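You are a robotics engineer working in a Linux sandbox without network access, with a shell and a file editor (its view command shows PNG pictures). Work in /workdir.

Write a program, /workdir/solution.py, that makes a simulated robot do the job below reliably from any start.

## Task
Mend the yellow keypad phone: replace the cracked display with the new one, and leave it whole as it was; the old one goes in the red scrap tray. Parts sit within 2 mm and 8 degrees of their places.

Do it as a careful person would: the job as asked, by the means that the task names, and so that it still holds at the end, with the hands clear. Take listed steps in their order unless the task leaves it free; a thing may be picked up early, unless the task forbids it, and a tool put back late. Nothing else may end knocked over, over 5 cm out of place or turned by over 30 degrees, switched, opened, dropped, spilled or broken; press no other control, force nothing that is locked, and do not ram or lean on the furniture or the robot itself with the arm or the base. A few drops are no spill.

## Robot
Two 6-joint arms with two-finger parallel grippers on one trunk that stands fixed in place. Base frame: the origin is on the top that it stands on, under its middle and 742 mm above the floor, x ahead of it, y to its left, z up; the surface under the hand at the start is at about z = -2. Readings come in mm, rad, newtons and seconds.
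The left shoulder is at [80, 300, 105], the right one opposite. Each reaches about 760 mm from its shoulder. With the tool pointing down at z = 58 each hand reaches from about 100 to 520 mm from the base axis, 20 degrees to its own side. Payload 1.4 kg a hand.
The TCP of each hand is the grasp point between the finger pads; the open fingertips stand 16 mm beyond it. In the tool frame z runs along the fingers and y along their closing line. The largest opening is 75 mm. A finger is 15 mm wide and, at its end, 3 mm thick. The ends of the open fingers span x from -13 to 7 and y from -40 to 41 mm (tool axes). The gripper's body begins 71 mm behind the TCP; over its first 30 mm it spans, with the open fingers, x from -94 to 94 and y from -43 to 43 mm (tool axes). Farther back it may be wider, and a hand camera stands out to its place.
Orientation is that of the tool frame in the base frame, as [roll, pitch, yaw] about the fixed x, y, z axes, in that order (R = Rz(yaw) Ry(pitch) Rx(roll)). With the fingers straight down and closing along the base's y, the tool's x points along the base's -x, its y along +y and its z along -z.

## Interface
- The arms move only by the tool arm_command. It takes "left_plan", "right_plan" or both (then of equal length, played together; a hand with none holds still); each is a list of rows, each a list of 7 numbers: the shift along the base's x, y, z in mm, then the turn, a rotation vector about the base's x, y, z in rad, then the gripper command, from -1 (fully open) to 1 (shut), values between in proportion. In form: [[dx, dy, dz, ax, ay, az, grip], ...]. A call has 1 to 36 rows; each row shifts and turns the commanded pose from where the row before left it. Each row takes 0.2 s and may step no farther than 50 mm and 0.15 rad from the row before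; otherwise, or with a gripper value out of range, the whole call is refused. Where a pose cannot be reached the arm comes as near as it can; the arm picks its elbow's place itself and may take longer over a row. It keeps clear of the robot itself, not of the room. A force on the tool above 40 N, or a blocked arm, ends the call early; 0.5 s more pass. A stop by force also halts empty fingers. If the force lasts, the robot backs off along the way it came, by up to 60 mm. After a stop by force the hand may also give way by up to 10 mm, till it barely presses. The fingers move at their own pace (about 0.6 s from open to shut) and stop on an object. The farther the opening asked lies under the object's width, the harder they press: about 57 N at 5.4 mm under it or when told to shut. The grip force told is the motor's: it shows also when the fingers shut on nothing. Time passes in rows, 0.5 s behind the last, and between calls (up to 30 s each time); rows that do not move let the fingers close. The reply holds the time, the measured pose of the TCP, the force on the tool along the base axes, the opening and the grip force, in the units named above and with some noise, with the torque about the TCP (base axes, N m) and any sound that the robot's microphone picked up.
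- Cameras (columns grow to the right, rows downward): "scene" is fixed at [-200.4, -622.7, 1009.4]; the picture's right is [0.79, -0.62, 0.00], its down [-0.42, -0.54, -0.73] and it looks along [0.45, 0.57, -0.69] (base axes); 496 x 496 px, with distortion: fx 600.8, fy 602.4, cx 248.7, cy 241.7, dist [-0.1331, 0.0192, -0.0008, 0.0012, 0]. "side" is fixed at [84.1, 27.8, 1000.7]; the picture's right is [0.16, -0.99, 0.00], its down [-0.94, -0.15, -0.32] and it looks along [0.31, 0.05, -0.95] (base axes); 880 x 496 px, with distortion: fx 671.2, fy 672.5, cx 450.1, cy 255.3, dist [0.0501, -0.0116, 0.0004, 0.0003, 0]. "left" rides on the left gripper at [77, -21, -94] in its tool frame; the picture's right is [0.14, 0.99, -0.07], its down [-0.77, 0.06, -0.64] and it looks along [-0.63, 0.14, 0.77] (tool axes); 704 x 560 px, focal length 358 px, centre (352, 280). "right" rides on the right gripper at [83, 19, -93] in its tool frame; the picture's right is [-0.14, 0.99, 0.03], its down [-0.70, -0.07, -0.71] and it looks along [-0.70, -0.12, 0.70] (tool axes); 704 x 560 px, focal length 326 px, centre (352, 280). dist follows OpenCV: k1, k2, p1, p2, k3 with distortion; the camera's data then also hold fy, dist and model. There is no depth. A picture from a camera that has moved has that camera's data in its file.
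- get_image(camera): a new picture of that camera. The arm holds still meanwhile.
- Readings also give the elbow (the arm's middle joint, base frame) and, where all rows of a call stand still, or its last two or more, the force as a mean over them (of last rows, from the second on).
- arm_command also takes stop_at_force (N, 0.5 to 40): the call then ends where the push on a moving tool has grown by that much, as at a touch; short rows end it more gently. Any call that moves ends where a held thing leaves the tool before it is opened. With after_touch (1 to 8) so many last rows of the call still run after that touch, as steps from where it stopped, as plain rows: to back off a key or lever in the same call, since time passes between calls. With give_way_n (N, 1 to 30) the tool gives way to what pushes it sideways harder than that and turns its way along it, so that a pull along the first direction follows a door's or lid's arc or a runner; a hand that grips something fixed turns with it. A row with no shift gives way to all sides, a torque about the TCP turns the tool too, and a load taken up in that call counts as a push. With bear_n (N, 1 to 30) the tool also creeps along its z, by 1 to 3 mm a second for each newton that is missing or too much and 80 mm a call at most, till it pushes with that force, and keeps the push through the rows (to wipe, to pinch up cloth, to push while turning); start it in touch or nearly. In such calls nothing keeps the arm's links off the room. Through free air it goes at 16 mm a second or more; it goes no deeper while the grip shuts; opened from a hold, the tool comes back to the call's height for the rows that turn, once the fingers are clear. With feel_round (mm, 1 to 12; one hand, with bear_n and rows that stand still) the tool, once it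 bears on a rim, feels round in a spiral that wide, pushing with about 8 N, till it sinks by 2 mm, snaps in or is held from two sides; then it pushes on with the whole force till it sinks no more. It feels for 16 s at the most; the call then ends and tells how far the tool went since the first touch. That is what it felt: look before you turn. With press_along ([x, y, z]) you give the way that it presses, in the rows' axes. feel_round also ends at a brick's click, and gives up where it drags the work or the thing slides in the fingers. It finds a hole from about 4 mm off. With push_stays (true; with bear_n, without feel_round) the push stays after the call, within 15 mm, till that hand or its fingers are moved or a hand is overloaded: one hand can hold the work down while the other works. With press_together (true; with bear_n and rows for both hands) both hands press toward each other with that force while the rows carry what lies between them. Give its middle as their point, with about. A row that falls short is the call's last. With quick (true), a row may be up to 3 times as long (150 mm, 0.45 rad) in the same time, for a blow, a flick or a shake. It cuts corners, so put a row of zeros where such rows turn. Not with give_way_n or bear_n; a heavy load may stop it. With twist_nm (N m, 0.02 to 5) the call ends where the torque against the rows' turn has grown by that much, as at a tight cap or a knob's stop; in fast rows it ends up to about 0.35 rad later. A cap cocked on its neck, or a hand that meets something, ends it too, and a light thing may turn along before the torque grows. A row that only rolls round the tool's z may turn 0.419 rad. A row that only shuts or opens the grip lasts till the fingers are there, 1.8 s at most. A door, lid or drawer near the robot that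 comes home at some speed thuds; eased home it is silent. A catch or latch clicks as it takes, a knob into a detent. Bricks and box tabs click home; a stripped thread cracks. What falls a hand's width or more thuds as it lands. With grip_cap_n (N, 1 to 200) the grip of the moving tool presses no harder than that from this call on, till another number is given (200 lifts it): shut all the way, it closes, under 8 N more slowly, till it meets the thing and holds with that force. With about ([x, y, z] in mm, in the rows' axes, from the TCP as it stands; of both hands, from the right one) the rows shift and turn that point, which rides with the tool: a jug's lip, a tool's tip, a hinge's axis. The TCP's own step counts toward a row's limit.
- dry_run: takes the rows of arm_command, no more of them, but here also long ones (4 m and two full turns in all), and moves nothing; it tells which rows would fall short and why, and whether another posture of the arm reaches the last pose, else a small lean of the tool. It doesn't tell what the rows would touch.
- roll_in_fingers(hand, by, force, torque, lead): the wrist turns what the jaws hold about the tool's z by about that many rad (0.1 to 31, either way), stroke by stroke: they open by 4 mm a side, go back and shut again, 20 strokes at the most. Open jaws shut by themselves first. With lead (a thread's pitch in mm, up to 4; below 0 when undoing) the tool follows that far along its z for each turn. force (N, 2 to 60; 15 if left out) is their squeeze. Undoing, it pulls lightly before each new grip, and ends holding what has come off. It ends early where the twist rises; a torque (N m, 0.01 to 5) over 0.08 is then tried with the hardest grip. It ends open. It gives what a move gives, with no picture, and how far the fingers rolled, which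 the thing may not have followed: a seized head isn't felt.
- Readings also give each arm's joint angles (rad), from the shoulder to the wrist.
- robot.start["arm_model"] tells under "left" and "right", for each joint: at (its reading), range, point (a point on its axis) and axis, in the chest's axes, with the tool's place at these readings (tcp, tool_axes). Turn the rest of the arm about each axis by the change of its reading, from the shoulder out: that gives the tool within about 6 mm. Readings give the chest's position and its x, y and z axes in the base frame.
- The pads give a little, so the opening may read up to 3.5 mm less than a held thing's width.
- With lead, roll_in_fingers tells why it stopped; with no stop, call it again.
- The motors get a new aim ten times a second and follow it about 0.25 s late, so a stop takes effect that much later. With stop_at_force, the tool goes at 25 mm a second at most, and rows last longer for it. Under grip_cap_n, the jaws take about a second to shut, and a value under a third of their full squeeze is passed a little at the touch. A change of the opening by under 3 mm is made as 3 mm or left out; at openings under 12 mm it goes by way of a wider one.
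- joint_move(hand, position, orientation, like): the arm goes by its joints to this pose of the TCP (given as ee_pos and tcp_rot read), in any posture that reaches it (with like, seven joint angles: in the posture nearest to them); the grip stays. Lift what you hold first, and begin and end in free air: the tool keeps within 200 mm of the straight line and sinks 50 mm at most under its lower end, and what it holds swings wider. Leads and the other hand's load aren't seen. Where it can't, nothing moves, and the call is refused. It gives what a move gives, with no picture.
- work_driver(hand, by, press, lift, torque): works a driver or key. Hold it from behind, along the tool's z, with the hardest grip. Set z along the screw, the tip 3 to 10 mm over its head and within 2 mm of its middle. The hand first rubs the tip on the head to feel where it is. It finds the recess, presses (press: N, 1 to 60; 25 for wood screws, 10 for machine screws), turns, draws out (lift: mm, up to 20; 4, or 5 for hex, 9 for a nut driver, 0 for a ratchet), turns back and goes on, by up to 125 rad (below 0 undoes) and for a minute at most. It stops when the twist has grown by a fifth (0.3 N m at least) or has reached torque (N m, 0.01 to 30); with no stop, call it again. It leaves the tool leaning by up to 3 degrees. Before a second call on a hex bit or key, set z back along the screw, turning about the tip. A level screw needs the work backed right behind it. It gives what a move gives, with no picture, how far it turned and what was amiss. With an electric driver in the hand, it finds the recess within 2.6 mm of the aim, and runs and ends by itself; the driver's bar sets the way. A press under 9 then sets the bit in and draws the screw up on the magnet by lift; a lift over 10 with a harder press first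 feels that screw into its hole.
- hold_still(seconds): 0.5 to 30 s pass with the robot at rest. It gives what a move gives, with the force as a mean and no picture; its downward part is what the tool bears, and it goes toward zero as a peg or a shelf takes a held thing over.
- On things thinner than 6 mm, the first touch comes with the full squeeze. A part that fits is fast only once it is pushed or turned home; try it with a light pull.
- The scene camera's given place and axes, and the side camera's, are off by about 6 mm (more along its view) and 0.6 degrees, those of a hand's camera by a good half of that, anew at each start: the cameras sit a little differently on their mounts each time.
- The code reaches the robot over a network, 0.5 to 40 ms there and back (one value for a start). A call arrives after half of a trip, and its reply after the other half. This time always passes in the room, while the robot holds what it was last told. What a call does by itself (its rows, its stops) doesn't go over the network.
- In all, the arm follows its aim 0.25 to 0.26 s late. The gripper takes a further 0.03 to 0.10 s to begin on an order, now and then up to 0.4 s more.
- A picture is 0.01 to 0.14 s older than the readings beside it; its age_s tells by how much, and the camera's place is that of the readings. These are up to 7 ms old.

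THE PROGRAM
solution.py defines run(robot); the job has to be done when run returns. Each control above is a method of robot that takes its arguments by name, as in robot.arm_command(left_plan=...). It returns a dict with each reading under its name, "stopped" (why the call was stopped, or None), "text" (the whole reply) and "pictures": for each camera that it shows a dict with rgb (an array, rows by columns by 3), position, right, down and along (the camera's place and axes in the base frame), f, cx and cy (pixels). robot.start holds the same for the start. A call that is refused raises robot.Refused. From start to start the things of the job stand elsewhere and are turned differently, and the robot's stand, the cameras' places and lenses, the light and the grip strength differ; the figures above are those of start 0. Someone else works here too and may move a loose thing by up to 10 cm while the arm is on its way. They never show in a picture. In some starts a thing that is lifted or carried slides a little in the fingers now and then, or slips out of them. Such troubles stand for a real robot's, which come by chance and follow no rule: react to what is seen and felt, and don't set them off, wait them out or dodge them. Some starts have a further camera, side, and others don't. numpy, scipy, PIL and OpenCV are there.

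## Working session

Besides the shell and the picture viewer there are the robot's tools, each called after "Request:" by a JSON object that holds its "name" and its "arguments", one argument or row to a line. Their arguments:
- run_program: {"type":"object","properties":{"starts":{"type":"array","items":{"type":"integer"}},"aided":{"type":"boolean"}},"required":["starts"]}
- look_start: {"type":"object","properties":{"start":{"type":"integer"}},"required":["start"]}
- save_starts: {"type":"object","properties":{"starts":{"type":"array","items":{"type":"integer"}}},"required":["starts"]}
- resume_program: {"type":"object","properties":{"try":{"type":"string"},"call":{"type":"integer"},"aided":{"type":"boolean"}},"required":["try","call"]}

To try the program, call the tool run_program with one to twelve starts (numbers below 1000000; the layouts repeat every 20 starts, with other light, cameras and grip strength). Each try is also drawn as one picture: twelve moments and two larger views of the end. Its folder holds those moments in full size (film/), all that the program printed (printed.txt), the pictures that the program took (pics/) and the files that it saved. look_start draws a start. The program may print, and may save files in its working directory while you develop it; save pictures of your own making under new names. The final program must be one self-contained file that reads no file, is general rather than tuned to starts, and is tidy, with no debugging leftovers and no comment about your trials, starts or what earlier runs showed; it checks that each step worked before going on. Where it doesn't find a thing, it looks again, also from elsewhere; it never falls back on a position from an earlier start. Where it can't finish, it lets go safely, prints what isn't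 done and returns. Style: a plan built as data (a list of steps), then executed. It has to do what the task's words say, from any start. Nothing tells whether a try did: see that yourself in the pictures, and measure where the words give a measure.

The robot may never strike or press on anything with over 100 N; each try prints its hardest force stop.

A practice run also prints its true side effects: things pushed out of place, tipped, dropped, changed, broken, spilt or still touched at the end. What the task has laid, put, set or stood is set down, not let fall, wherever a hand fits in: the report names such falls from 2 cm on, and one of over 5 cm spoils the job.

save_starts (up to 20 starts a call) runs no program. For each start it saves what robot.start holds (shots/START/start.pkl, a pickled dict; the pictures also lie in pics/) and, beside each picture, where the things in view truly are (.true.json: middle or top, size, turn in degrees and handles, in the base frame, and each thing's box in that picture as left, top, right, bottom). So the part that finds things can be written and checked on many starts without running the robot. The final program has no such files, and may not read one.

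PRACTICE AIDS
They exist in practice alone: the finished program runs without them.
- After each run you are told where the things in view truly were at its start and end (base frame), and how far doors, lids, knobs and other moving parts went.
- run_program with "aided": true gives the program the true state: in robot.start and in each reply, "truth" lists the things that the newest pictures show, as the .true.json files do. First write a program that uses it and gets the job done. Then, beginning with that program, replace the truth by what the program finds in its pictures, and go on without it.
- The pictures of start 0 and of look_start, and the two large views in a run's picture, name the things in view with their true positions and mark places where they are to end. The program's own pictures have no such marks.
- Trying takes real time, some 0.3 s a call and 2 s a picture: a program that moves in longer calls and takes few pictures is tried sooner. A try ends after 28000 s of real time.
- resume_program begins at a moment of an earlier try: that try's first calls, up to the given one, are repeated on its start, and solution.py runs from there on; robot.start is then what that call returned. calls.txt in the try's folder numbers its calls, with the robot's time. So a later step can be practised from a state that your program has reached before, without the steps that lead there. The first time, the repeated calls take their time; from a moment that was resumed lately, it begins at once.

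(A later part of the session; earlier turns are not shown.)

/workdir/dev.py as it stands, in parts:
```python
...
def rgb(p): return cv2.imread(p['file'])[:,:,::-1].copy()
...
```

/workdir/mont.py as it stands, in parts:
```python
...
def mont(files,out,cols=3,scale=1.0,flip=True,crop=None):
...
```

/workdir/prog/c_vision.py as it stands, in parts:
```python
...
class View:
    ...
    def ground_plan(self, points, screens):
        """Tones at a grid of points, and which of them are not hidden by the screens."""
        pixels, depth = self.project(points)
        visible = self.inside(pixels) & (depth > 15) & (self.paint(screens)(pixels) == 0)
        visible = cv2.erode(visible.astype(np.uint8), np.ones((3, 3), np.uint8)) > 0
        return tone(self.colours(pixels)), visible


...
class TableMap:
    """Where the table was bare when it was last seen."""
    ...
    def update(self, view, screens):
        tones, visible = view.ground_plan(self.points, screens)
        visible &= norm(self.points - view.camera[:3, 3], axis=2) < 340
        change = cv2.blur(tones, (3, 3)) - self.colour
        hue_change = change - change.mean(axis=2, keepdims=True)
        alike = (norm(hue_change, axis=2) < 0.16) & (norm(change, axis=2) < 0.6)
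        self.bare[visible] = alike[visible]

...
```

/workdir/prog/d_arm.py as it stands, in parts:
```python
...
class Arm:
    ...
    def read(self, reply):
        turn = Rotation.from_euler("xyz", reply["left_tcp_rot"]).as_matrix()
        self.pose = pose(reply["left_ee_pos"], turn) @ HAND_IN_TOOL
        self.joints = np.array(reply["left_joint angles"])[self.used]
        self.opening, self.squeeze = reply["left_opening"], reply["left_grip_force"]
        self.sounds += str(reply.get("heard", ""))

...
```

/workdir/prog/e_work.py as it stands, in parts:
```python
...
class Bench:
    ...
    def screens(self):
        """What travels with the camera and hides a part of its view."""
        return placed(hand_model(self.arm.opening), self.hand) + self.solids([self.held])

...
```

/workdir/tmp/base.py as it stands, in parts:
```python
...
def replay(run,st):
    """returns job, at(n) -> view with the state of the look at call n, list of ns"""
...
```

```bash
cd /workdir && cat prog/d_arm.py; cat prog/c_vision.py
```

```text
# ---------------------------------------------------------------- arm

HAND_IN_TOOL = pose((1.4, 0, 15.8), np.diag([-1.0, 1.0, -1.0]))
FULL_OPENING = 75.0
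STIFFNESS = np.array([80, 80, 80, 10, 10, 10]) * 1e3    # of the joints, N mm per rad
LEAST_BEND, STEADY_BEND = 0.5, 0.85     # of the elbow; a straighter one is not exact
SWAY = np.array([1, 1, -1, 1, 1, 1])    # neighbouring joints sway against each other


class Arm:
    """The left arm, in terms of hand poses as its motors read them.

    The joints are soft and stick.  On long moves their aims therefore run ahead by
    what friction takes, and on exact ones they sway by just enough to break loose.
    """

    def __init__(self, robot):
        self.robot = robot
        model = robot.start["arm_model"]["left"]
        chest = np.array(robot.start["chest position"])
        self.used = [i for i, (low, high) in enumerate(model["range"]) if high > low]
        self.zero = np.array(model["at"])[self.used]
        self.limits = np.array(model["range"])[self.used].T
        self.pivots = np.array(model["point"])[self.used] + chest
        self.axes = [axis / norm(axis) for axis in np.array(model["axis"])[self.used]]
        self.rest = pose_from_axes(model["tcp"] + chest, model["tool_axes"]) @ HAND_IN_TOOL
        self.base = pose(self.pivots[0])
        self.sounds = ""
        self.sag = np.zeros(6)
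        self.width = FULL_OPENING
        self.read(robot.start)
        self.goal = self.commanded = self.pose

    def read(self, reply):
        turn = Rotation.from_euler("xyz", reply["left_tcp_rot"]).as_matrix()
        self.pose = pose(reply["left_ee_pos"], turn) @ HAND_IN_TOOL
        self.joints = np.array(reply["left_joint angles"])[self.used]
        self.opening, self.squeeze = reply["left_opening"], reply["left_grip_force"]
        self.sounds += str(reply.get("heard", ""))

    def forward(self, joints):
        """Hand pose and Jacobian at these joint angles."""
        frame, axes, pivots = np.eye(4), [], []
        for axis, pivot, angle in zip(self.axes, self.pivots, joints - self.zero):
            axes.append(frame[:3, :3] @ axis)
            pivots.append(apply(frame, pivot))
            frame = frame @ pose(pivot, axis * angle) @ pose(-pivot)
        frame = frame @ self.rest
        return frame, np.c_[np.cross(axes, frame[:3, 3] - pivots), axes].T

    def inverse(self, goal, joints=None):
        joints = self.joints if joints is None else joints
        for _ in range(40):
            frame, jacobian = self.forward(joints)
            step = np.linalg.lstsq(jacobian, difference(goal, frame), rcond=None)[0]
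            if np.abs(step).max() < 1e-5:
                return joints
            joints = joints + step * min(1, 0.25 / np.abs(step).max())
            joints[2] = max(joints[2], self.limits[0, 2])
        raise Mishap("a place is out of reach")

    def reaches(self, goal, bend=LEAST_BEND):
        """Whether the pose leaves play in every joint and keeps the elbow bent."""
        try:
            joints = self.inverse(goal)
        except Mishap:
            return False
        return joints[2] > bend and np.all(np.abs(joints - self.limits.mean(axis=0))
                                           < np.ptp(self.limits, axis=0) / 2 - 0.06)

    def leaned(self, goal, bend=LEAST_BEND):
        """The pose with the fingers pointed outward by as little as it takes to reach it."""
        for share in np.linspace(0, 1, 21):
            frame = goal @ pose(turn=(0, -0.6 * share, 0))
            if self.reaches(frame, bend + (LEAST_BEND - bend) * share ** 2):
                return frame
        raise Mishap("a place is out of reach")

    def bearing(self, frame):
        return np.arctan2(*(frame - self.base)[1::-1, 3])

    def friction(self, frame):
        """How far each joint's aim must lead before the joint moves."""
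        shoulder = np.clip(4 + 0.09 * distance(frame, self.base), 19, 43)
        return np.array([15, shoulder, 23, 28, 25, 20]) / 1000

    def give(self):
        """Joint offsets that make the hand pull upward by 1 N, and their height in mm."""
        upward = self.forward(self.joints)[1][2]
        return upward / STIFFNESS, upward @ (upward / STIFFNESS)

    def path(self, goal, pace):
        """Poses and joint angles on an arc round the base, from the last goal to this one."""
        start, whole = self.goal, difference(goal, self.goal)
        count = int(max(norm(whole[:3]), 250 * norm(whole[3:])) / pace) + 1
        polar = [(distance(f, self.base), self.bearing(f)) for f in (start, goal)]
        joints, way = self.joints, []
        for i, (radius, angle) in enumerate(np.linspace(*polar, count + 1)):
            frame = shifted(start, whole * i / count)
            frame[:2, 3] = self.base[:2, 3] + radius * np.array([np.cos(angle), np.sin(angle)])
            joints = self.inverse(frame, joints)
            way.append((frame, joints))
        self.goal = goal
        return way

    def play(self, aims, **options):
        rows, to_tool = [], inv(HAND_IN_TOOL)
        for aim in aims:
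            aim = np.clip(aim + self.sag, self.limits[0] + 0.025, self.limits[1] - 0.025)
            frame = self.forward(aim)[0]
            step = difference(frame @ to_tool, self.commanded @ to_tool)
            count = int(max(norm(step[:3]) / 49, norm(step[3:]) / 0.148)) + 1
            rows += [[*map(float, step / count), self.grip_value()]] * count
            self.commanded = frame
        for first in range(0, len(rows), 36):
            self.send(rows[first:first + 36], **options)

    def send(self, rows, **options):
        reply = self.robot.arm_command(left_plan=rows, **options)
        self.read(reply)
        if reply["stopped"]:
            self.goal = self.commanded = self.pose
            raise Mishap(f"the arm stopped ({reply['stopped']})")

    def grip_value(self):
        return float(1 - 2 * self.width / FULL_OPENING)

    def grip(self, width, squeeze=200):
        self.width = min(width, FULL_OPENING)
        self.send([[0, 0, 0, 0, 0, 0, self.grip_value()]], grip_cap_n=squeeze)

    def travel(self, goal, pace=14):
        way = self.path(goal, pace)
        aims = [joints + 0.85 * self.friction(frame) * np.tanh((joints - before) / 5e-4)
                for (_, before), (frame, joints) in zip(way, way[1:])]
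        self.play(aims + [aims[-1], aims[-1], way[-1][1]])

    def ease(self, goal, swing=(1.0, 1.0), strokes=2, pull=0.0, pace=2.5):
        """Creep to a pose, swaying, and sway on there; pull is an upward force to end with."""
        aims = [joints for _, joints in self.path(goal, pace)[1:]]
        swings = np.r_[np.ones(len(aims)), np.linspace(*swing, strokes)]
        swings *= (-1) ** np.arange(len(swings), 0, -1)
        aims = np.array(aims + [aims[-1]] * strokes) + pull * self.give()[0]
        swayed = aims + np.outer(swings, SWAY * self.friction(goal))
        self.play([*np.repeat(swayed, 2, axis=0), aims[-1]])

    def tug(self, start, force, swing):
        """Pull upward on something that keeps the hand at the pose `start`."""
        aim = self.inverse(start) + force * self.give()[0]
        strokes = (-swing, -swing, swing, swing, 0) if swing else (0, 0)
        self.play(aim + np.outer(strokes, SWAY * self.friction(start)))

    def settle(self, goal, tolerance=1.5):
        """Come to rest at a pose in free air, and learn how the joints sag there."""
        for gain in (0.6, 0.4, *[0.25] * 6):
            self.ease(goal, swing=(1.15, 0.8), strokes=6)
            miss = self.inverse(goal) - self.inverse(self.pose)
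            self.sag = np.clip(self.sag + gain * miss, -0.03, 0.03)
            if np.all(np.abs(offset(self.pose, goal)[:3]) < tolerance):
                return


# ---------------------------------------------------------------- vision

# Halves the part of a colour difference that light and shade can explain.
HUE_FIRST = np.eye(3, dtype=np.float32) - np.float32(0.5 / 3)


def tone(rgb):
    """Colour on a scale where differences do not depend on exposure or cast."""
    return np.log(np.asarray(rgb, np.float32) + 12) @ HUE_FIRST


class View:
    """A picture together with the pose of the camera that took it."""

    def __init__(self, picture, camera):
        self.camera = camera
        self.image = cv2.GaussianBlur(np.asarray(picture["rgb"], np.float32), (0, 0), 0.7)
        self.size = np.array(self.image.shape[1::-1])
        self.focal = float(picture["f"])
        self.centre = np.array([picture["cx"], picture["cy"]]) - 0.5

    def project(self, points):
        """Pixels and depths of points."""
        local = apply(inv(self.camera), points)
        depth = np.maximum(local[..., 2], 1)
        return local[..., :2] / depth[..., None] * self.focal + self.centre, depth

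    def inside(self, pixels, margin=4):
        return ((pixels > margin) & (pixels < self.size - 1 - margin)).all(axis=-1)

    def colours(self, pixels):
        return cv2.remap(self.image, pixels.astype(np.float32), None, cv2.INTER_LINEAR,
                         borderMode=cv2.BORDER_REPLICATE)

    def paint(self, solids):
        """Function that tells which solid (counted from 1) is seen at given pixels."""
        labels = np.zeros(self.size[::-1], np.uint8)
        for number, solid in enumerate(solids, 1):
            pixels, depth = self.project(solid.corners)
            if depth.max() > 15:
                fill(labels, pixels, number)

        def seen_at(pixels):
            index = np.clip(np.round(pixels), 0, self.size - 1).astype(int)
            return labels[index[..., 1], index[..., 0]]
        return seen_at

    def ground_plan(self, points, screens):
        """Tones at a grid of points, and which of them are not hidden by the screens."""
        pixels, depth = self.project(points)
        visible = self.inside(pixels) & (depth > 15) & (self.paint(screens)(pixels) == 0)
        visible = cv2.erode(visible.astype(np.uint8), np.ones((3, 3), np.uint8)) > 0
        return tone(self.colours(pixels)), visible


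def fill(image, points, value):
    hull = cv2.convexHull(points.astype(np.float32))
    cv2.fillConvexPoly(image, np.round(hull * 16).astype(np.int32), value, cv2.LINE_8, 4)


def outline(view, scene, spacing=4.0):
    """Visible points on the outlines of the solids that move, with the contrast expected there."""
    scene = sorted(scene, key=lambda solid: solid.layer)
    rows = [np.zeros((0, 7))]
    for number, solid in enumerate(scene, 1):
        if not (solid.moves and solid.weight):
            continue
        pixels, depth = view.project(solid.corners)
        if depth.min() < 15:
            continue
        first = cv2.convexHull(pixels.astype(np.float32), returnPoints=False)[:, 0]
        second = np.roll(first, -1)
        sides = pixels[second] - pixels[first]
        lengths = norm(sides, axis=1) + 1e-9
        run = np.r_[0, np.cumsum(lengths)]
        count = int(np.clip(run[-1] / spacing, 12, 400))
        along = (np.arange(count) + 0.5) * run[-1] / count
        side = np.searchsorted(run, along) - 1
        a, b, share = first[side], second[side], (along - run[side]) / lengths[side]
        share = (share * depth[a] / (share * depth[a] + (1 - share) * depth[b]))[:, None]
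        rows.append(np.c_[solid.corners[a] * (1 - share) + solid.corners[b] * share,
                          sides[side, ::-1] * (1, -1) / lengths[side, None],
                          np.tile((number, solid.weight), (count, 1))])
    rows = np.vstack(rows)
    points, normals, own = rows[:, :3], rows[:, 3:5], rows[:, 5].astype(int)
    pixels = view.project(points)[0]
    seen_at = view.paint(scene)
    deep, within, beside, beyond = (seen_at(pixels + d * normals) for d in (-2.5, -1, 2, 3.5))
    tones = tone([COLOURS["ground"]] + [COLOURS[solid.colour] for solid in scene])
    contrast = tones[beside] - tones[own]
    strength = norm(contrast, axis=1)
    keep = ((deep <= own) & (within == own) & (beside < own) & (beyond < own)
            & view.inside(pixels) & (strength > 0.15))
    return SimpleNamespace(points=points[keep], pixels=pixels[keep], normals=normals[keep],
                           weights=rows[keep, 6], strength=strength[keep], view=view,
                           contrast=contrast[keep] / strength[keep, None])


def edges_nearby(line, reach):
    """Offsets and qualities of the picture's edges along each normal of an outline."""
    steps = np.arange(-reach - 2, reach + 3.0)
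    pixels = line.pixels[:, None] + steps[:, None] * line.normals[:, None]
    tangents = line.normals[:, None, ::-1] * (1, -1)
    profile = sum(line.view.colours(pixels + d * tangents) for d in (-1.3, 0, 1.3)) / 3
    slope = norm(profile[:, 2:] - profile[:, :-2], axis=2)
    before, here, after = slope[:, :-2], slope[:, 1:-1], slope[:, 2:]
    change = tone(profile[:, 4:]) - tone(profile[:, :-4])
    wanted = np.einsum("nkc,nc->nk", change, line.contrast)
    quality = ((here >= before) & (here > after) & (here > 5)) * 1.0
    quality *= np.clip((wanted - 0.04) / np.minimum(0.45 * line.strength[:, None], 0.3), 0, 1)
    quality *= np.clip(2 * wanted / (norm(change, axis=2) + 1e-6) - 0.4, 0, 1)
    fraction = 0.5 * (before - after) / np.minimum(before - 2 * here + after, -1e-6)
    return steps[2:-2] + np.clip(fraction, -0.5, 0.5), quality


def edges_afar(line, reach):
    """Like edges_nearby, from the shift, turn and zoom that suit the whole outline best."""
    tones = tone(cv2.GaussianBlur(line.view.image, (0, 0), 1.3))
    slopes = np.dstack([cv2.Sobel(tones, -1, 1, 0), cv2.Sobel(tones, -1, 0, 1)]) / 8
    spokes = (line.pixels - line.pixels.mean(axis=0)) @ (1, 1j)
    changes = 0.035 * (np.arange(-2, 3) if reach > 30 else np.arange(-1, 2))
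    warps = np.array([spokes * (zoom + 1j * turn) for zoom in changes for turn in changes])
    warps = np.stack([warps.real, warps.imag], axis=-1)
    half, rim = reach // 2, int(np.abs(warps).max() / 2) + 1
    size, pad = 2 * half + 1, 2 * (half + rim)
    slopes = np.pad(slopes, ((pad, pad), (pad, pad), (0, 0)))
    probes = (line.normals[:, :, None] * line.contrast[:, None]).reshape(-1, 6).astype(np.float32)
    corners = np.round(warps / 2).astype(int) + rim
    votes = np.zeros((len(warps), size, size), np.float32)
    for i, (u, v) in enumerate(np.round(line.pixels).astype(int)):
        window = slopes[v:v + 2 * pad + 1:2, u:u + 2 * pad + 1:2]
        vote = np.clip(window @ probes[i] / 0.05 - 0.1, 0, 1) * float(line.weights[i])
        for tally, (column, row) in zip(votes, corners[:, i]):
            tally += vote[row:row + size, column:column + size]
    best, row, column = np.unravel_index(votes.argmax(), votes.shape)
    moves = warps[best] + 2 * (np.array([column, row]) - half)
    return (moves * line.normals).sum(axis=1)[:, None], np.full((len(moves), 1), 1e5)


def fit(sights, pivot, spread, reach=0):
    """Move the solids that move until their outlines lie on the edges in the pictures.

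    sights are pairs of a view and a scene; spread tells how far the solids may be
    expected to shift along and turn about the axes of pivot; reach is the width of
    the first search in pixels.  Gives the moved pivot and the share of the outline found.
    """
    prior = np.diag(np.asarray(spread, float) ** -2)
    stages = [(edges_afar, reach, 6, (1e3,) * 4)] if reach else []
    stages += [(edges_nearby, 7, 4, (6, 4, 3, 2, 2)), (edges_nearby, 4, 4, (2, 1.5, 1.2, 1.2))]
    frame = pivot
    for find_edges, width, spacing, blurs in stages:
        motion, matches = frame @ inv(pivot), []
        for view, scene in sights:
            moved = [placed([s], motion, True)[0] if s.moves else s for s in scene]
            line = outline(view, moved, spacing)
            if len(line.points) < 15:
                return pivot, 0.0
            matches.append((line, apply(inv(frame), line.points), *find_edges(line, width)))
        for blur in blurs:
            matrix, pull, shares = prior.copy(), -prior @ offset(frame, pivot), []
            for line, local, offsets, quality in matches:
                view = line.view
                pixels, depth = view.project(apply(frame, local))
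                misses = offsets - ((pixels - line.pixels) * line.normals).sum(axis=1)[:, None]
                trust = quality / (1 + (misses / blur) ** 2) ** 2
                best = np.arange(len(trust)), trust.argmax(axis=1)
                slope = np.c_[line.normals * view.focal,
                              -(line.normals * (pixels - view.centre)).sum(axis=1)]
                slope = slope / depth[:, None] @ (inv(view.camera) @ frame)[:3, :3]
                slope = np.c_[slope, np.cross(local, slope)]
                weighted = slope.T * trust[best] * line.weights / blur ** 2
                matrix += weighted @ slope
                pull += weighted @ misses[best]
                found = (np.abs(misses[best]) < 1) & (quality[best] > 0.3)
                shares.append(np.average(found, weights=line.weights))
            step = np.linalg.solve(matrix, pull)
            frame = frame @ pose(step[:3], step[3:])
    return frame, float(np.mean(shares))


def fit_lying(view, solids, backdrop, guess, reach, rise=8.0, margin=0.03):
    """Like fit; a thing that was level stays so unless a tilt suits better by a margin."""
    def fit_from(pivot, lean):
        scene = backdrop + placed(solids, pivot, moves=True)
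        return fit([(view, scene)], pivot, (12, 12, rise, lean, lean, 0.15), reach)

    level, share = fit_from(levelled(guess), 0.004)
    margin *= tilt(guess) < 0.035
    if share < 1 - margin:
        tilted, tilted_share = fit_from(guess, 0.15)
        if tilted_share > share + margin:
            return tilted, tilted_share
    return levelled(level), share


def grid(centre, half, cell):
    """Level square grid of points; columns run along x and rows along y."""
    steps = np.arange(-int(half / cell), int(half / cell) + 1) * cell
    x, y = np.meshgrid(steps, steps)
    return np.dstack([x, y, 0 * x]) + centre


def likely_places(view, solids, near, radius, turns, screens, count=3, cell=1.5):
    """Scores and poses, best first, where the colours look like these solids lying level."""
    points = grid(near[:3, 3], radius + np.abs(solids[0].corners).max() + 8, cell)
    image, visible = view.ground_plan(points, screens)
    if not visible.any():
        return []
    visible = visible.astype(np.float32)
    image = (image - image[visible > 0].mean(axis=0)) * visible[..., None]
    channels, energy = cv2.split(image), (image ** 2).sum(axis=2)
    ray = near[:3, 3] - view.camera[:3, 3]

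    def sums(values, stencil):
        return cv2.filter2D(values, -1, np.ascontiguousarray(stencil, np.float32),
                            borderType=cv2.BORDER_CONSTANT)

    solids, scores = sorted(solids, key=lambda solid: solid.layer), []
    tones = tone([COLOURS["ground"]] + [COLOURS[solid.colour] for solid in solids])
    for turn in turns:
        shapes = [apply(pose(turn=(0, 0, heading(near) + turn)), s.corners) for s in solids]
        shapes = [(s[:, :2] - s[:, 2:] * ray[:2] / ray[2]) / cell for s in shapes]
        half = int(np.abs(np.vstack(shapes)).max()) + 5
        labels = np.zeros((2 * half + 1, 2 * half + 1), np.uint8)
        for number, shape in enumerate(shapes, 1):
            fill(labels, shape + half, number)
        mask = cv2.dilate(labels, np.ones((7, 7), np.uint8)) > 0
        model = (tones[labels] - tones[labels[mask]].mean(axis=0)) * mask[..., None]
        area = np.maximum(sums(visible, mask), 1)
        both, of_image = 0, sums(energy, mask)
        of_model = sums(visible, (model ** 2).sum(axis=2))
        for channel, wanted in zip(channels, cv2.split(model)):
            image_sum, model_sum = sums(channel, mask), sums(visible, wanted)
            both += sums(channel, wanted) - image_sum * model_sum / area
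            of_image -= image_sum ** 2 / area
            of_model -= model_sum ** 2 / area
        of_model = np.maximum(of_model, 0.6 * (model ** 2).sum())
        scores.append(both / np.sqrt(np.maximum(of_image, 0.1 * of_model) * of_model))
    best, which, places = np.max(scores, axis=0), np.argmax(scores, axis=0), []
    best[norm(points - near[:3, 3], axis=2) > radius] = 0
    for _ in range(count):
        peak = np.unravel_index(best.argmax(), best.shape)
        frame = pose(points[peak], (0, 0, heading(near) + turns[which[peak]]))
        places.append((float(best[peak]), frame))
        best[norm(points - points[peak], axis=2) < 42] = 0
    return places


class TableMap:
    """Where the table was bare when it was last seen."""
    CELL = 3.0

    def __init__(self, view, jig):
        self.points = grid(jig[:3, 3], 330, self.CELL)
        self.bare = np.zeros(self.points.shape[:2], bool)
        around_jig = apply(jig, slab(-100, 100, 60, 0, 0, 25))[None]
        pixels = view.project(around_jig)[0]
        self.colour = np.median(tone(view.colours(pixels))[view.inside(pixels)], axis=0)

    def update(self, view, screens):
        tones, visible = view.ground_plan(self.points, screens)
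        visible &= norm(self.points - view.camera[:3, 3], axis=2) < 340
        change = cv2.blur(tones, (3, 3)) - self.colour
        hue_change = change - change.mean(axis=2, keepdims=True)
        alike = (norm(hue_change, axis=2) < 0.16) & (norm(change, axis=2) < 0.6)
        self.bare[visible] = alike[visible]

    def is_bare(self, frame, half_length, half_width):
        x, y = np.meshgrid(np.linspace(-1, 1, 25) * half_length,
                           np.linspace(-1, 1, 17) * half_width)
        cells = (apply(frame, np.dstack([x, y, 0 * x])) - self.points[0, 0]) / self.CELL
        cells = np.clip(np.round(cells), 0, len(self.bare) - 1).astype(int)
        return self.bare[cells[..., 1], cells[..., 0]].mean() > 0.985
```

```bash
cd /workdir && cat prog/b_models.py; cat prog/z_debug.py; cat tmp/base.py; cat lg.sh sm.sh
```

```text
# ---------------------------------------------------------------- models

# Only the differences between these colours are used, so a cast does no harm.
COLOURS = {
    "ground": (98, 127, 116), "blue": (30, 58, 115), "steel": (150, 155, 155),
    "black": (36, 38, 40), "slate": (62, 64, 70), "grey": (140, 145, 142),
    "white": (185, 190, 188), "yellow": (180, 140, 25), "gold": (135, 110, 50),
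    "orange": (160, 95, 30), "red": (138, 40, 30), "green": (45, 135, 80),
    "board": (30, 100, 60), "battery": (30, 75, 145), "finger": (40, 46, 45),
    "rib": (108, 140, 128), "half shade": (90, 117, 107), "shade": (78, 102, 93),
    "plastic": (78, 78, 81),
}

# A convex solid.  Its outline counts by `weight`; higher layers hide lower ones.
Solid = namedtuple("Solid", "corners colour weight layer moves", defaults=(1, 0, False))


def prism(outline, z0, z1):
    return np.array([(x, y, z) for z in (z0, z1) for x, y in outline], float)


def slab(x0, x1, half_width, z0, z1, radius=0.0, y=0.0):
    """Box with rounded upright edges."""
    side = half_width - radius
    centres = [(x1 - radius, side), (x0 + radius, side),
               (x0 + radius, -side), (x1 - radius, -side)]
    arc = np.linspace(0, np.pi / 2, 6 if radius else 1)
    return prism([(cx + radius * np.cos(a), y + cy + radius * np.sin(a))
                  for k, (cx, cy) in enumerate(centres) for a in arc + k * np.pi / 2], z0, z1)


def disc(x, y, radius, z, thickness=0.0):
    return slab(x - radius, x + radius, radius, z - thickness, z, radius, y)


def layer(number, *solids):
    return [Solid(*solid)._replace(layer=number) for solid in solids]


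# The phone's parts as they sit in the jig, at nominal size: the origin is on the
# table under the phone's middle, and x points to the jig's arrow.
JIG = layer(
    0,
    (slab(-79.9, 79.4, 45.3, 0, 10.05, 5.8), "blue"),
    *[(disc(x, y, 3.9, 10.85, 0.8), "steel", 2) for x in (-71, 71.1) for y in (-36.55, 36.55)],
    (prism([(61, 11), (61, -11), (79, 0)], 10, 20), "yellow", 0),
    (slab(43.2, 59.4, 27.8, 10.05, 27.6), "black", 0.5),
    (slab(-50, 50, 20, 10.05, 27.6), "black", 0),
    (slab(-59.4, -43.2, 27.8, 10.05, 27.6), "black"))
FRONT = layer(
    1,
    (slab(-55, 55, 23.5, 23.6, 26, 8), "black", 0),
    (slab(-43, -5, 18, 28.8, 29.6, 1.5), "white"),
    *[(disc(-37.9 + 7 * i, y, 2, 29.6), "grey", 0.3) for i in range(5) for y in (-11, 0, 11)])
DISPLAY = layer(
    2,
    (slab(-1.05, 42.75, 17.05, 26.35, 30.15, 1), "white"),
    (slab(-1.06, -1.06, 16.5, 26.35, 29.25), "grey", 0.5),
    (slab(34.5, 42.75, 10, 30.15, 30.15), "orange"))
GREEN_DOT = layer(2, (disc(18.5, 0, 5.8, 30.15), "green"))
RED_CROSS = layer(2, *[
    (prism([(5.5, 10.1 * s), (7.2, 12 * s), (31.9, -10.1 * s), (30.2, -12 * s)], 30.15, 30.15),
     "red") for s in (1, -1)])
BOARD = layer(
    3,
    (slab(-51.5, 51.5, 20.5, 30.4, 31.55, 4.3), "board"),
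    (slab(44.2, 49.5, 10, 31.55, 31.55), "white", 2),
    (slab(-8, 16, 9, 31.55, 31.55, y=7), "grey", 2),
    (slab(-24, -4, 6.5, 31.55, 31.55, y=-11), "grey", 2))
CRADLE = layer(
    5,
    (slab(-33.3, 27.3, 20.5, 31.55, 32.7), "plastic"),
    *[(slab(x, x + 2, 6.6, 31.55, 34.8, y=y), "plastic") for x in (-33.3, 25.3) for y in (-13.9, 13.9)],
    *[(slab(x, x + 13.6, 1, 31.55, 34.8, y=y), "plastic") for x in (-33.3, 13.7) for y in (-19.5, 19.5)],
    *[(slab(17.9, 22.25, 1.4, 32.8, 32.8, y=y), "gold", 2) for y in (-5, 0, 5)])
BATTERY = layer(
    6,
    (slab(-29.4, 23.4, 16.95, 32.7, 38.1, 1), "battery"),
    *[(slab(17.8, 22.1, 1.5, 38.1, 38.1, y=y), "gold") for y in (-5, 0, 5)])
SPEAKER = layer(
    4,
    (slab(28, 51.2, 20.35, 32.3, 37.85, 3), "black"),
    (disc(38.95, 7, 6.6, 37.85), "steel"),
    (disc(38.95, 7, 4.9, 37.85), "slate"),
    (disc(41.95, -11, 3.1, 37.85), "steel"),
    (disc(41.95, -11, 1.7, 37.85), "black"))
ANTENNA = layer(
    7,
    (slab(-51.6, -34.55, 20.5, 31.55, 37.7, 3.1), "white"),
    (slab(-51.61, -51.61, 17.5, 31.55, 37.6), "grey", 0.5),
    (slab(-48, -46, 16, 37.8, 37.8), "gold"),
    (slab(-48, -39, 1, 37.8, 37.8, y=15), "gold"),
    (slab(-43, -41, 12, 37.8, 37.8, y=-4), "gold"))
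COVER = layer(
    8,
    (slab(-55, 55, 23.57, 25.6, 39.8, 8), "yellow"),
    (disc(42.15, -10.95, 3.25, 39.8), "black"))

# The tray and a rib of the parts mat, each about the middle of the face that bears things.
TRAY = layer(0, (slab(-49, 49, 52, -4, 17, 9), "red"))
RIB = layer(
    0,
    (slab(-35, 35, 15, 0, 0, 5), "half shade"),
    (slab(-32, 32, 12, 0, 0, 3), "shade"),
    (slab(-29, 29, 8.8, 0, 0), "rib"))
RIB_ON_MAT = layer(0, RIB[-1], (slab(-54, 200, 42, -11, -8), "rib"))
MAT_ROUND_RIB = np.array([250, 36])     # how far the mat may extend along and across a rib

# One finger in the hand frame, with its inner face at y = 0, and the gripper above it.
FINGER = np.array([
    (-5.6, 0, 0), (-5.9, 2.7, -0.1), (5.7, 0, 0.2), (12.7, 0, 8.8), (19.1, 0.1, 16.1),
    (-5.9, 0.5, 27.8), (-6, 7.55, 27.3), (-6, 23.7, 65.8), (-6, 3, 72.8), (56.7, 2.65, 58.2)])
FINGER_ROOT = np.vstack([FINGER[7:] - (0, 0, 5), slab(-15, 61, 20, 78, 82, y=17)])
GRIPPER_BODY = slab(-21, 81, 60, 78, 101)


def hand_model(opening):
    pieces = ((FINGER[:7], 1), (FINGER[4:], 1), (FINGER_ROOT, 0))
    fingers = [((corners + (0, opening / 2, 0)) * (1, side, 1), "finger", weight)
               for side in (-1, 1) for corners, weight in pieces]
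    return layer(99, *fingers, (GRIPPER_BODY, "finger", 0))


def placed(solids, frame, moves=False):
    return [s._replace(corners=apply(frame, s.corners), moves=moves) for s in solids]


@dataclass(eq=False)
class Thing:
    """Something on the bench.  Its pose is that of the model's point `origin`."""
    name: str
    model: list
    origin: tuple = (0, 0, 0)
    rests_at: float = 0.0       # usual height of the origin above the table
    handle: tuple = (0, 0, 0)   # where the fingertips go in a good grip
    leeway: float = 0.0         # by how much that height may be missed
    squeeze: float = 0.0
    snaps: bool = False         # whether a catch holds it in its seat
    rocking: float = 0.0        # how much it is rocked while it is pulled out of that catch
    entry: float = 0.0          # height above its seat at which it is clear of it
    rib_places: tuple = (0,)    # where along a rib it may be laid
    seated: bool = False
    fallen: bool = False
    misses: int = 0             # grips that have failed since it was last lifted
    tried: tuple = ()           # places to which it was to be dragged since then
    load: tuple = ()            # parts that have come along with it
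    scale: float = 1.0
    pose: np.ndarray = None

    @property
    def solids(self):
        """The model about its origin; a loose part hides all that are seated."""
        return [s._replace(corners=(s.corners - self.origin) * self.scale,
                           layer=s.layer * (1 if self.seated else 10))
                for thing in (self, *self.load) for s in thing.model]

    @property
    def grip(self):
        return pose(np.multiply(self.handle, self.scale))

    @property
    def is_thin(self):
        return self.extent[2] < 2

    @property
    def extent(self):
        """Half length, half width and height."""
        return (np.vstack([s.corners for s in self.model]).max(axis=0) - self.origin) * self.scale


def phone_parts():
    """Rocking frees the small parts early, but on the cover it works the phone out of the jig."""
    display = dict(origin=(20.85, 0, 26.35), handle=(0, 0, 1.7), leeway=0.8, squeeze=18, entry=4)
    caught = dict(squeeze=45, snaps=True, seated=True)
    module = dict(handle=(0, 0, 2.4), leeway=2, rocking=1, entry=6, rib_places=(-16, 16), **caught)
    return [
        Thing("cover", COVER, (0, 0, 25.6), handle=(0, 0, 5.5), leeway=3, entry=16,
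              rib_places=(-14,), **caught),
        Thing("battery", BATTERY, (-3, 0, 32.7), handle=(0, 0, 2.3), leeway=1.7, squeeze=25, entry=7,
              rib_places=(-14, 14), seated=True),
        Thing("antenna", ANTENNA, (-43.1, 0, 31.55), **module),
        Thing("speaker", SPEAKER, (39.6, 0, 31.9), **module),
        Thing("cradle", CRADLE, (-3, 0, 31.55), handle=(22.5, 0, 0.7), leeway=0.8, rocking=0.7,
              entry=6, rib_places=(-14, 14), **caught),
        Thing("board", BOARD, (0, 0, 30.4), handle=(-2, 0, -1.6), leeway=1.2, squeeze=22, entry=7,
              seated=True),
        Thing("front", FRONT, seated=True),
        Thing("cracked display", DISPLAY + RED_CROSS, seated=True, **display),
        Thing("new display", DISPLAY + GREEN_DOT, rests_at=11, **display),
    ]




# ================================================================ development only
import pickle as _pickle, traceback as _tb, time as _time
np.set_printoptions(precision=2, suppress=True, linewidth=200)
class _Logged:
    def __init__(s, robot):
        s._r = robot; s.start = robot.start; s.Refused = robot.Refused; s.log = [('start', {}, s._slim(robot.start))]; s.n = 0; s.t = 0; s.truth = {}
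    def _slim(s, r):
        return {k: (v if k != 'pictures' else {c: {a: b for a, b in q.items() if a != 'rgb'} for c, q in v.items()}) for k, v in r.items()}
    def __getattr__(s, n):
        f = getattr(s._r, n)
        def g(**k):
            r = f(**k); s.log.append((n, k, s._slim(r))); s.n += 1; s.t = r.get('time', s.t)
            if r.get('heard') or r.get('stopped'): _say('   HEARD', r.get('heard'), r.get('stopped'), r.get('left_contact_force'))
            return r
        return g
    def note(s, **k): s.log.append(('note', k, {}))
_L = []; _S = {}
def _say(*a): _L.append('%3d %4.0f ' % (_S['robot'].n, _S['robot'].t) + ' '.join(str(x) for x in a))
def _deg(d): return np.r_[d[:3], np.degrees(d[3:])]
def _wrap(owner, name, after=None, before=None):
    f = owner[name] if isinstance(owner, dict) else getattr(owner, name)
    def g(*a, **k):
        if before: before(*a, **k)
        r = f(*a, **k)
        if after: after(r, *a, **k)
        return r
    if isinstance(owner, dict): owner[name] = g
    else: setattr(owner, name, g)
def _state(j):
    return dict(bias=j.bias.copy(), mounting=j.mounting, read=j.arm.pose, opening=j.arm.opening, held=j.held and j.held.name, hold=j.hold,
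                things={t.name: (t.pose, t.seated, t.fallen, t.scale) for t in [j.jig, j.tray, *j.parts.values()]}, ribs=[r.pose for r in j.ribs])
def _nm(a): return [getattr(x, 'name', '') for x in a if hasattr(x, 'name')]
_wrap(globals(), 'fit', after=lambda r, *a, **k: _S.setdefault('q', []).append(round(r[1], 2)))
_wrap(Bench, 'look', after=lambda r, j: (j.robot.note(tag='look', n=j.robot.n, **_state(j)), _S.pop('q', 0)))
def _saw(r, j, part=None):
    x = ''
    if part is not None and part is j.held: x = 'hold %s' % _deg(offset(inv(j.hold), np.eye(4)))
    elif part is not None: x = 'hand-part %s' % _deg(offset(j.hand, j.where(part)))
    else: x = 'hand %s bias %s' % (_deg(offset(j.hand, j.jig.pose)), _deg(j.bias))
    if part is not None and not part.seated and distance(j.where(part), j.seat(part)) < 15: x += ' seat %s' % _deg(offset(j.where(part), j.seat(part)))
    _say('    see', _S.pop('q', ''), x)
_wrap(Bench, 'see', after=_saw)
_wrap(Bench, 'rescale', after=lambda r, j, f: _say('  scale', round(j.jig.scale, 4)))
_wrap(Bench, 'spot', after=lambda r, j, v, t: _say('  spot', t.name, round(r, 2), sorted(_S.pop('q', [0]))[-1], _deg(offset(t.pose, j.jig.pose)) if r else ''))
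_wrap(Bench, 'spot_ribs', after=lambda r, *a: _say('  ribs', [(round(s, 2), *np.round(f[:2, 3]).tolist(), round(np.degrees(heading(f)))) for s, f in r]))
_wrap(Bench, 'track', after=lambda r, j, v, t: r or _say('  LOST', t.name, _S.get('q')))
_wrap(Arm, 'settle', after=lambda r, a, g, *x: _say('      settle', _deg(difference(a.pose, g)), 'sag', a.sag * 1000))
_wrap(Arm, 'travel', after=lambda r, a, g, **k: _say('      travel', np.round(g[:3, 3]), round(np.degrees(tilt(g))), _deg(difference(a.pose, g))))
_wrap(Arm, 'grip', after=lambda r, a, w, *x: _say('      grip', round(w, 1), a.opening))
_wrap(Handler, 'grip_for', after=lambda r, j, p: p.fallen and _say('  grip_for', r[0][:3, 3], r[1]))
_wrap(Handler, 'best_shift', after=lambda r, j, p: _say('  drag from', np.round(_deg(offset(p.pose, j.jig.pose))), j.best_place(p)[1], 'by', np.round(r[0] @ j.jig.pose[:3, :2]), r[1]))
_wrap(Handler, 'lower', after=lambda r, j, g: _say('    lowered', _deg(offset(j.hand, g))))
_wrap(Handler, 'free_place', after=lambda r, j, p: _say('  place', 'rib' if r[0] else 'table', np.round(offset(r[1], j.jig.pose)[:2])))
_wrap(Handler, 'require_fit', before=lambda j, p, *a: _say('  misfit', p.name, 'held' if j.held else 'free', _deg(offset(j.where(p), j.seat(p)))))
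_wrap(Handler, 'unsnap', before=lambda j, p: _S.update(n0=j.robot.n), after=lambda r, j, p: _say('  unsnap', p.name, j.robot.n - _S['n0'], j.robot.log[-2][2].get('left_contact_force'), j.robot.log[-2][2].get('left_wrist_torque'), j.arm.sounds))
_wrap(Handler, 'require_parted', after=lambda r, j, p: _say('  parted', _S.pop('q', '')))
_wrap(Job, 'survey', after=lambda r, j, _: j.robot.note(tag='map', bare=j.table.bare.copy()))
for _n in 'grasp lift release set_down hover press recover search approach bed_down'.split(): _wrap(Handler, _n, before=lambda j, *a, _n=_n, **k: _say(' ', _n, *_nm(a)))
for _n in {v for v, _ in PLAN}: _wrap(Job, _n, before=lambda j, *a, _n=_n: _say('==', _n, *_nm(a)))
_wrap(Mishap, '__init__', before=lambda e, m: 'out of reach' in m or _say('!! MISHAP', m, _S.get('q', '')))
_run = run
def run(robot):
    _S['robot'] = robot = _Logged(robot)
    try: _run(robot)
    except Exception: _say(_tb.format_exc()); print(_tb.format_exc()[-600:])
    finally:
        _pickle.dump(robot.log, open('log.pkl', 'wb')); open('debug.txt', 'w').write('\n'.join(_L) + '\n')
from dev import *
import time
exec(''.join(open(f).read() for f in sorted(glob.glob('/workdir/prog/[a-e]_*.py'))))
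np.set_printoptions(precision=2,suppress=True,linewidth=200)
dg=lambda d:np.r_[d[:3],np.degrees(d[3:])]
class R_:
    def get_image(s,camera): return dict(pictures=dict(left=s.pic))
MM=pickle.load(open('/workdir/tmp/mounts2.pkl','rb'))[1]; JJ=pickle.load(open('/workdir/tmp/jig3.pkl','rb'))
def job23(st):
    S=shots(23,st); T={o['tag']:o for o in S}; rb=R_(); rb.start=S[0]['start']; rb.pic=S[0]['pic']; j=Job(rb)
    def at(tag): rb.pic=T[tag]['pic']; j.arm.read(T[tag]['r']); return j.look()
    j.mounting=inv(MM[st]@HAND_IN_TOOL)
    j.jig.pose=JJ[st][1]
    for x in [j.jig,*j.parts.values()]: x.scale=JJ[st][2]
    j.sight_jig(at('near'))
    return j,at,start_of(st)[1]
def replay(run,st):
    """returns job, at(n) -> view with the state of the look at call n, list of ns"""
    L=load(run,st); rb=R_(); rb.start=L[0][2]; looks={}; r=L[0][2]
    for i,(n,k,x) in enumerate(L):
        if 'left_ee_pos' in x: r=x
        if n=='note' and k['tag']=='look': looks[k['n']]=(k,L[i-1][2]['pictures']['left'],r)
    rb.pic=[x[2]['pictures']['left'] for x in L[1:] if x[0]=='get_image'][0]; j=Job(rb); j.log=L
    def at(n):
        k,p,r=looks[n]; p=dict(p); p['rgb']=rgb(p); rb.pic=p; j.arm.read(r); j.bias=k['bias'].copy(); j.mounting=k['mounting']; j.hold=k['hold']
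        for t in [j.jig,j.tray,*j.parts.values()]: t.pose,t.seated,t.fallen,t.scale=k['things'].get(t.name) or (k['things']['phone'] if t.name=='jig' else (None,True,False,j.jig.scale))
        j.held=j.parts.get(k['held']); j.ribs=[Thing("rib",RIB_ON_MAT,pose=q) for q in k['ribs']]
        v=j.look(); v.rgb=p['rgb']; return v
    return j,at,sorted(looks)
def overlay(v,scene,s=2,pad=20,gamma=.7,box=None):
    line=outline(v,scene); off,q=edges_nearby(line,4); good=((abs(off)<1)&(q>.3)).any(1); uv=line.pixels
    x0,y0,x1,y1=box or (max(0,int(uv[:,0].min())-pad),max(0,int(uv[:,1].min())-pad),min(v.size[0],int(uv[:,0].max())+pad),min(v.size[1],int(uv[:,1].max())+pad))
    c=cv2.resize(v.rgb[y0:y1,x0:x1,::-1],None,fx=s,fy=s,interpolation=cv2.INTER_CUBIC); c=(255*(c/255.)**gamma).astype(np.uint8)
    for p,g in zip(uv,good): cv2.circle(c,tuple(np.round(((p-(x0,y0)+.5)*s-.5)*16).astype(int)),18,(0,255,0) if g else (0,0,255),-1,cv2.LINE_AA,4)
    return c
def plan(v,F,k,z,xr,yr,s=7,gamma=.6):
    """rectified view of plane z (nominal jig coords) of frame F (jig-like origin); x up, y left"""
    xs=np.arange(xr[1],xr[0],-1/s); ys=np.arange(yr[1],yr[0],-1/s); Y,X=np.meshgrid(ys,xs)
    u=v.project(apply(F,np.dstack([X,Y,0*X+z])*k))[0].astype(np.float32)
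    im=cv2.remap(v.rgb[:,:,::-1].copy(),u,None,cv2.INTER_CUBIC); im=(255*(im/255.)**gamma).astype(np.uint8)
    for x in range(int(np.ceil(xr[0]/10))*10,int(xr[1]),10):
        cv2.putText(im,str(x),(0,int((xr[1]-x)*s)+4),0,.4,(0,0,255))
        for y in range(int(np.ceil(yr[0]/10))*10,int(yr[1]),10): cv2.drawMarker(im,(int((yr[1]-y)*s),int((xr[1]-x)*s)),(0,0,255),cv2.MARKER_CROSS,5)
    return im
#!/bin/sh
# lg.sh run start from to [pattern to drop]
f=$(ls -d runs/$(printf %03d $1)_start$2)/debug.txt
awk -v a=$3 -v b=$4 '$1>=a && $1<=b' $f | grep -v "${5:-XXXX}" | sed -e 's/  */ /g' -e 's/\[ /[/g' -e 's/ \]/]/g' | cut -c1-190
#!/bin/sh
# sm.sh run: mishaps of all starts of a run
for d in runs/$(printf %03d $1)_start*; do echo "-- $d $(grep scale $d/debug.txt | tail -1 | awk '{print $4}')"; grep "MISHAP\|Error\| search\| drag" $d/debug.txt | sed -e 's/  */ /g' -e 's/\[ /[/g' -e 's/ \]/]/g' -e 's/(stopped in row.*hand): //' -e 's/; the commanded.*//' -e 's/!! MISHAP//' | cut -c1-120 | head -${2:-14}; done
```

```bash
cd /workdir && cat tmp/park.py; cat pv.py; ls runs | tail -12; ./lg.sh 53 31 25 60
```

```text
exec(open('tmp/base.py').read())
for run,st in [(34,1),(34,12),(34,4),(34,9),(36,6),(37,13),(37,3),(37,5),(51,20),(51,22),(51,26),(51,27),(51,28),(51,29)]:
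    d=f'runs/{run:03d}_start{st}'; j,at,ns=replay(run,st); T=open(d+'/debug.txt').read().split('\n')
    n1,n0=[int([l for l in T if s in l][0].split()[0]) for s in ('== survey','== park cover')]
    t=TableMap(at(n1),j.jig.pose)
    for n in ns:
        if n1<n<=n0: v=at(n); t.update(v,j.screens())
    at([n for n in ns if n>n0][0]); j.table=t; out=[]; t0=time.time()
    for name in [n for v,n in PLAN if v=='park']+['new display','cracked display']:
        p=j.parts[name]; p.seated=False; j.held=p; j.hold=inv(p.grip)
        try: rib,spot=j.free_place(p); p.pose=spot; out.append(('R' if rib else '')+'%d,%d'%tuple(np.round(offset(spot,j.jig.pose)[:2])))
        except Mishap: out.append('NONE'); p.seated=True
        j.held=None
    print(st,'R%3.0f'%distance(j.jig.pose,j.arm.base),len(j.ribs),*out,'%.0fs'%(time.time()-t0))
# pv.py scale cols run:start:n ... [crop=x0,y0,x1,y1] [g=gamma]
import sys; from dev import *
a=sys.argv[1:]; opt=dict(x.split('=') for x in a if '=' in x); a=[x for x in a if '=' not in x]; ims=[]; C={}
crop=tuple(map(int,opt['crop'].split(','))) if 'crop' in opt else (0,0,704,560)
for x in a[2:]:
    run,st,n=map(int,x.split(':')); L=C.setdefault((run,st),None) or load(run,st); C[run,st]=L; i=0; f=None
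    for nm,k,r in L[1:]:
        if nm=='note': continue
        i+=1
        if 'left' in r.get('pictures',{}) and (i<=n or f is None): f=r['pictures']['left']['file']
    im=cv2.imread(f)[::-1,::-1][crop[1]:crop[3],crop[0]:crop[2]]; im=(255*(im/255.)**float(opt.get('g',.75))).astype(np.uint8)
    im=cv2.resize(im,None,fx=float(a[0]),fy=float(a[0]),interpolation=cv2.INTER_AREA if float(a[0])<1 else cv2.INTER_CUBIC); cv2.putText(im,x,(4,14),0,.45,(0,0,255),1); ims.append(im)
mont(ims,'tmp/m.png',int(a[1]),flip=False)
051_start26
051_start27
051_start28
051_start29
052_start22
053_start21
053_start26
053_start28
053_start30
053_start31
053_start34
053_start35
 25 30 see [0.96] hand [-0.21 0.51 51.62 0.08 -0.09 -0.] bias [-0.21 0.34 -0.47 -1.79 0.47 -2.53]
 27 39 lowered [-0.23 0.87 0.49 -0.03 -0.15 0.12]
 28 39 see [0.96] hand [0.07 1.34 41.35 0.02 -0.17 0.24] bias [0.12 0.78 -0.24 -1.74 0.48 -2.4]
 28 39 scale 1.0143
 30 44 grip 75.0 74.9
 31 44 == survey
 32 45 travel [363. 124. 50.] 2 [-2.44 0.95 -3.17 0.19 0.51 -0.05]
 33 48 travel [384. 250. 88.] 2 [-0.14 1.36 -1.19 0.27 0.12 0.41]
 34 48 ribs []
 34 48 spot scrap tray 0.64 0 [71.54 102.68 4. 0. 0. -9.]
 34 48 spot new display 0.0 0.23 
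 35 54 travel [302. 237. 88.] 2 [-0.72 0.97 -0.6 0.23 -0. 0.12]
 36 54 ribs []
 36 54 spot scrap tray 0.55 0 [78.29 101.77 4. 0. 0. -9.]
 36 54 spot new display 0.0 0.32 
 37 59 travel [216. 174. 88.] 2 [-1.22 0.01 -0.41 -0.01 0.24 -0.05]
 38 59 ribs []
 38 59 spot scrap tray 0.0 0 
 38 59 spot new display 0.0 0.13 
 39 65 travel [202. 4. 88.] 2 [-2.89 0.07 -1.91 0.04 0.56 0.]
 40 65 ribs [(0.8, 279.0, 26.0, -8), (0.76, 270.0, -40.0, -8), (0.61, 354.0, 17.0, -8), (0.58, 345.0, -48.0, -8)]
 40 65 spot scrap tray 0.0 0 
 40 65 spot new display 0.0 0.37 
 41 70 travel [279. 1. 88.] 2 [-0.65 0.83 -2.01 -0.06 0.47 0.29]
 42 70 ribs [(0.82, 277.0, 25.0, -8), (0.73, 345.0, -51.0, -8), (0.69, 353.0, 14.0, -8), (0.68, 268.0, -40.0, -8), (0.52, 418.0, -60.0, -8)]
 42 70 spot scrap tray 0.0 0 
 42 70 spot new display 0.99 0.99 [105.14 -114.68 11.31 0. 0. -2.77]
 43 75 travel [323. 39. 88.] 2 [-0.91 1.57 -1.21 0.09 0.45 0.35]
 44 75 ribs [(0.8, 276.0, 26.0, -8), (0.7, 353.0, 16.0, -8), (0.56, 345.0, -50.0, -8), (0.49, 268.0, -39.0, -8)]
 44 75 spot scrap tray 0.0 0 
 45 78 travel [287. 7. 88.] 2 [-1.85 -0.2 -1.21 0.08 0.56 -0.11]
 46 78 ribs [(0.76, 279.0, 25.0, -8), (0.7, 270.0, -40.0, -8), (0.69, 356.0, 16.0, -8), (0.68, 347.0, -49.0, -8), (0.56, 422.0, -59.0, -8)]
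 46 78 spot scrap tray 0.0 0 
 46 78 == park cover
 46 78 grasp cover
 47 80 grip 59.8 59.7
 48 83 travel [362. 121. 50.] 2 [-0.56 1.01 0.12 0.01 0.06 0.41]
 49 84 travel [362. 121. 46.] 2 [-0.79 0.81 -0.87 0.02 0.18 0.41]
 50 88 settle [-0.99 0.9 -0.87 -0.04 0.18 0.24] sag [2.13 -2.86 -5.2 1.59 1.75 0.05]
 51 88 see [0.98] hand-part [-1.59 0.09 20.45 -0.08 0.22 0.04]
 52 94 settle [0.29 -0.42 -0.53 0.1 -0.01 0.05] sag [1.37 -4.51 -4.02 1.67 0.76 -1.24]
 53 94 see [0.99] hand-part [0.38 -0.27 5.22 0.07 -0.02 0.03]
 54 96 grip 42.0 47.5
 55 96 see [0.98] hand-part [0.38 0.2 5.22 0.16 -0.04 0.02]
 55 96 lift cover
```

```bash
cd /workdir && cat > tmp/t.py <<'E'
exec(open('tmp/base.py').read())
j,at,ns=replay(53,31)
v=at(31); t=TableMap(v,j.jig.pose); print(t.colour)
ims=[v.rgb[::-1,::-1,::-1]]
for n in (34,36,38,40):
    v=at(n); t.update(v,j.screens()); ims.append(v.rgb[::-1,::-1,::-1])
    tones,vis=v.ground_plan(t.points,j.screens()); print(n,np.median(tones[vis],axis=0))
b=cv2.resize((t.bare*255).astype(np.uint8).T[::-1,::-1],(704,560),interpolation=0); ims.append(np.dstack([b]*3))
ims=[cv2.resize(np.ascontiguousarray(i),None,fx=.6,fy=.6) for i in ims]
mont(ims,'tmp/m.png',3,flip=False)
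E
timeout 200 python - < tmp/t.py
```

```text
[2.14 2.03 1.8 ]
34 [2.14 2.29 2.06]
36 [2.17 2.34 2.08]
38 [2.19 2.36 2.11]
40 [2.2  2.33 2.18]
```

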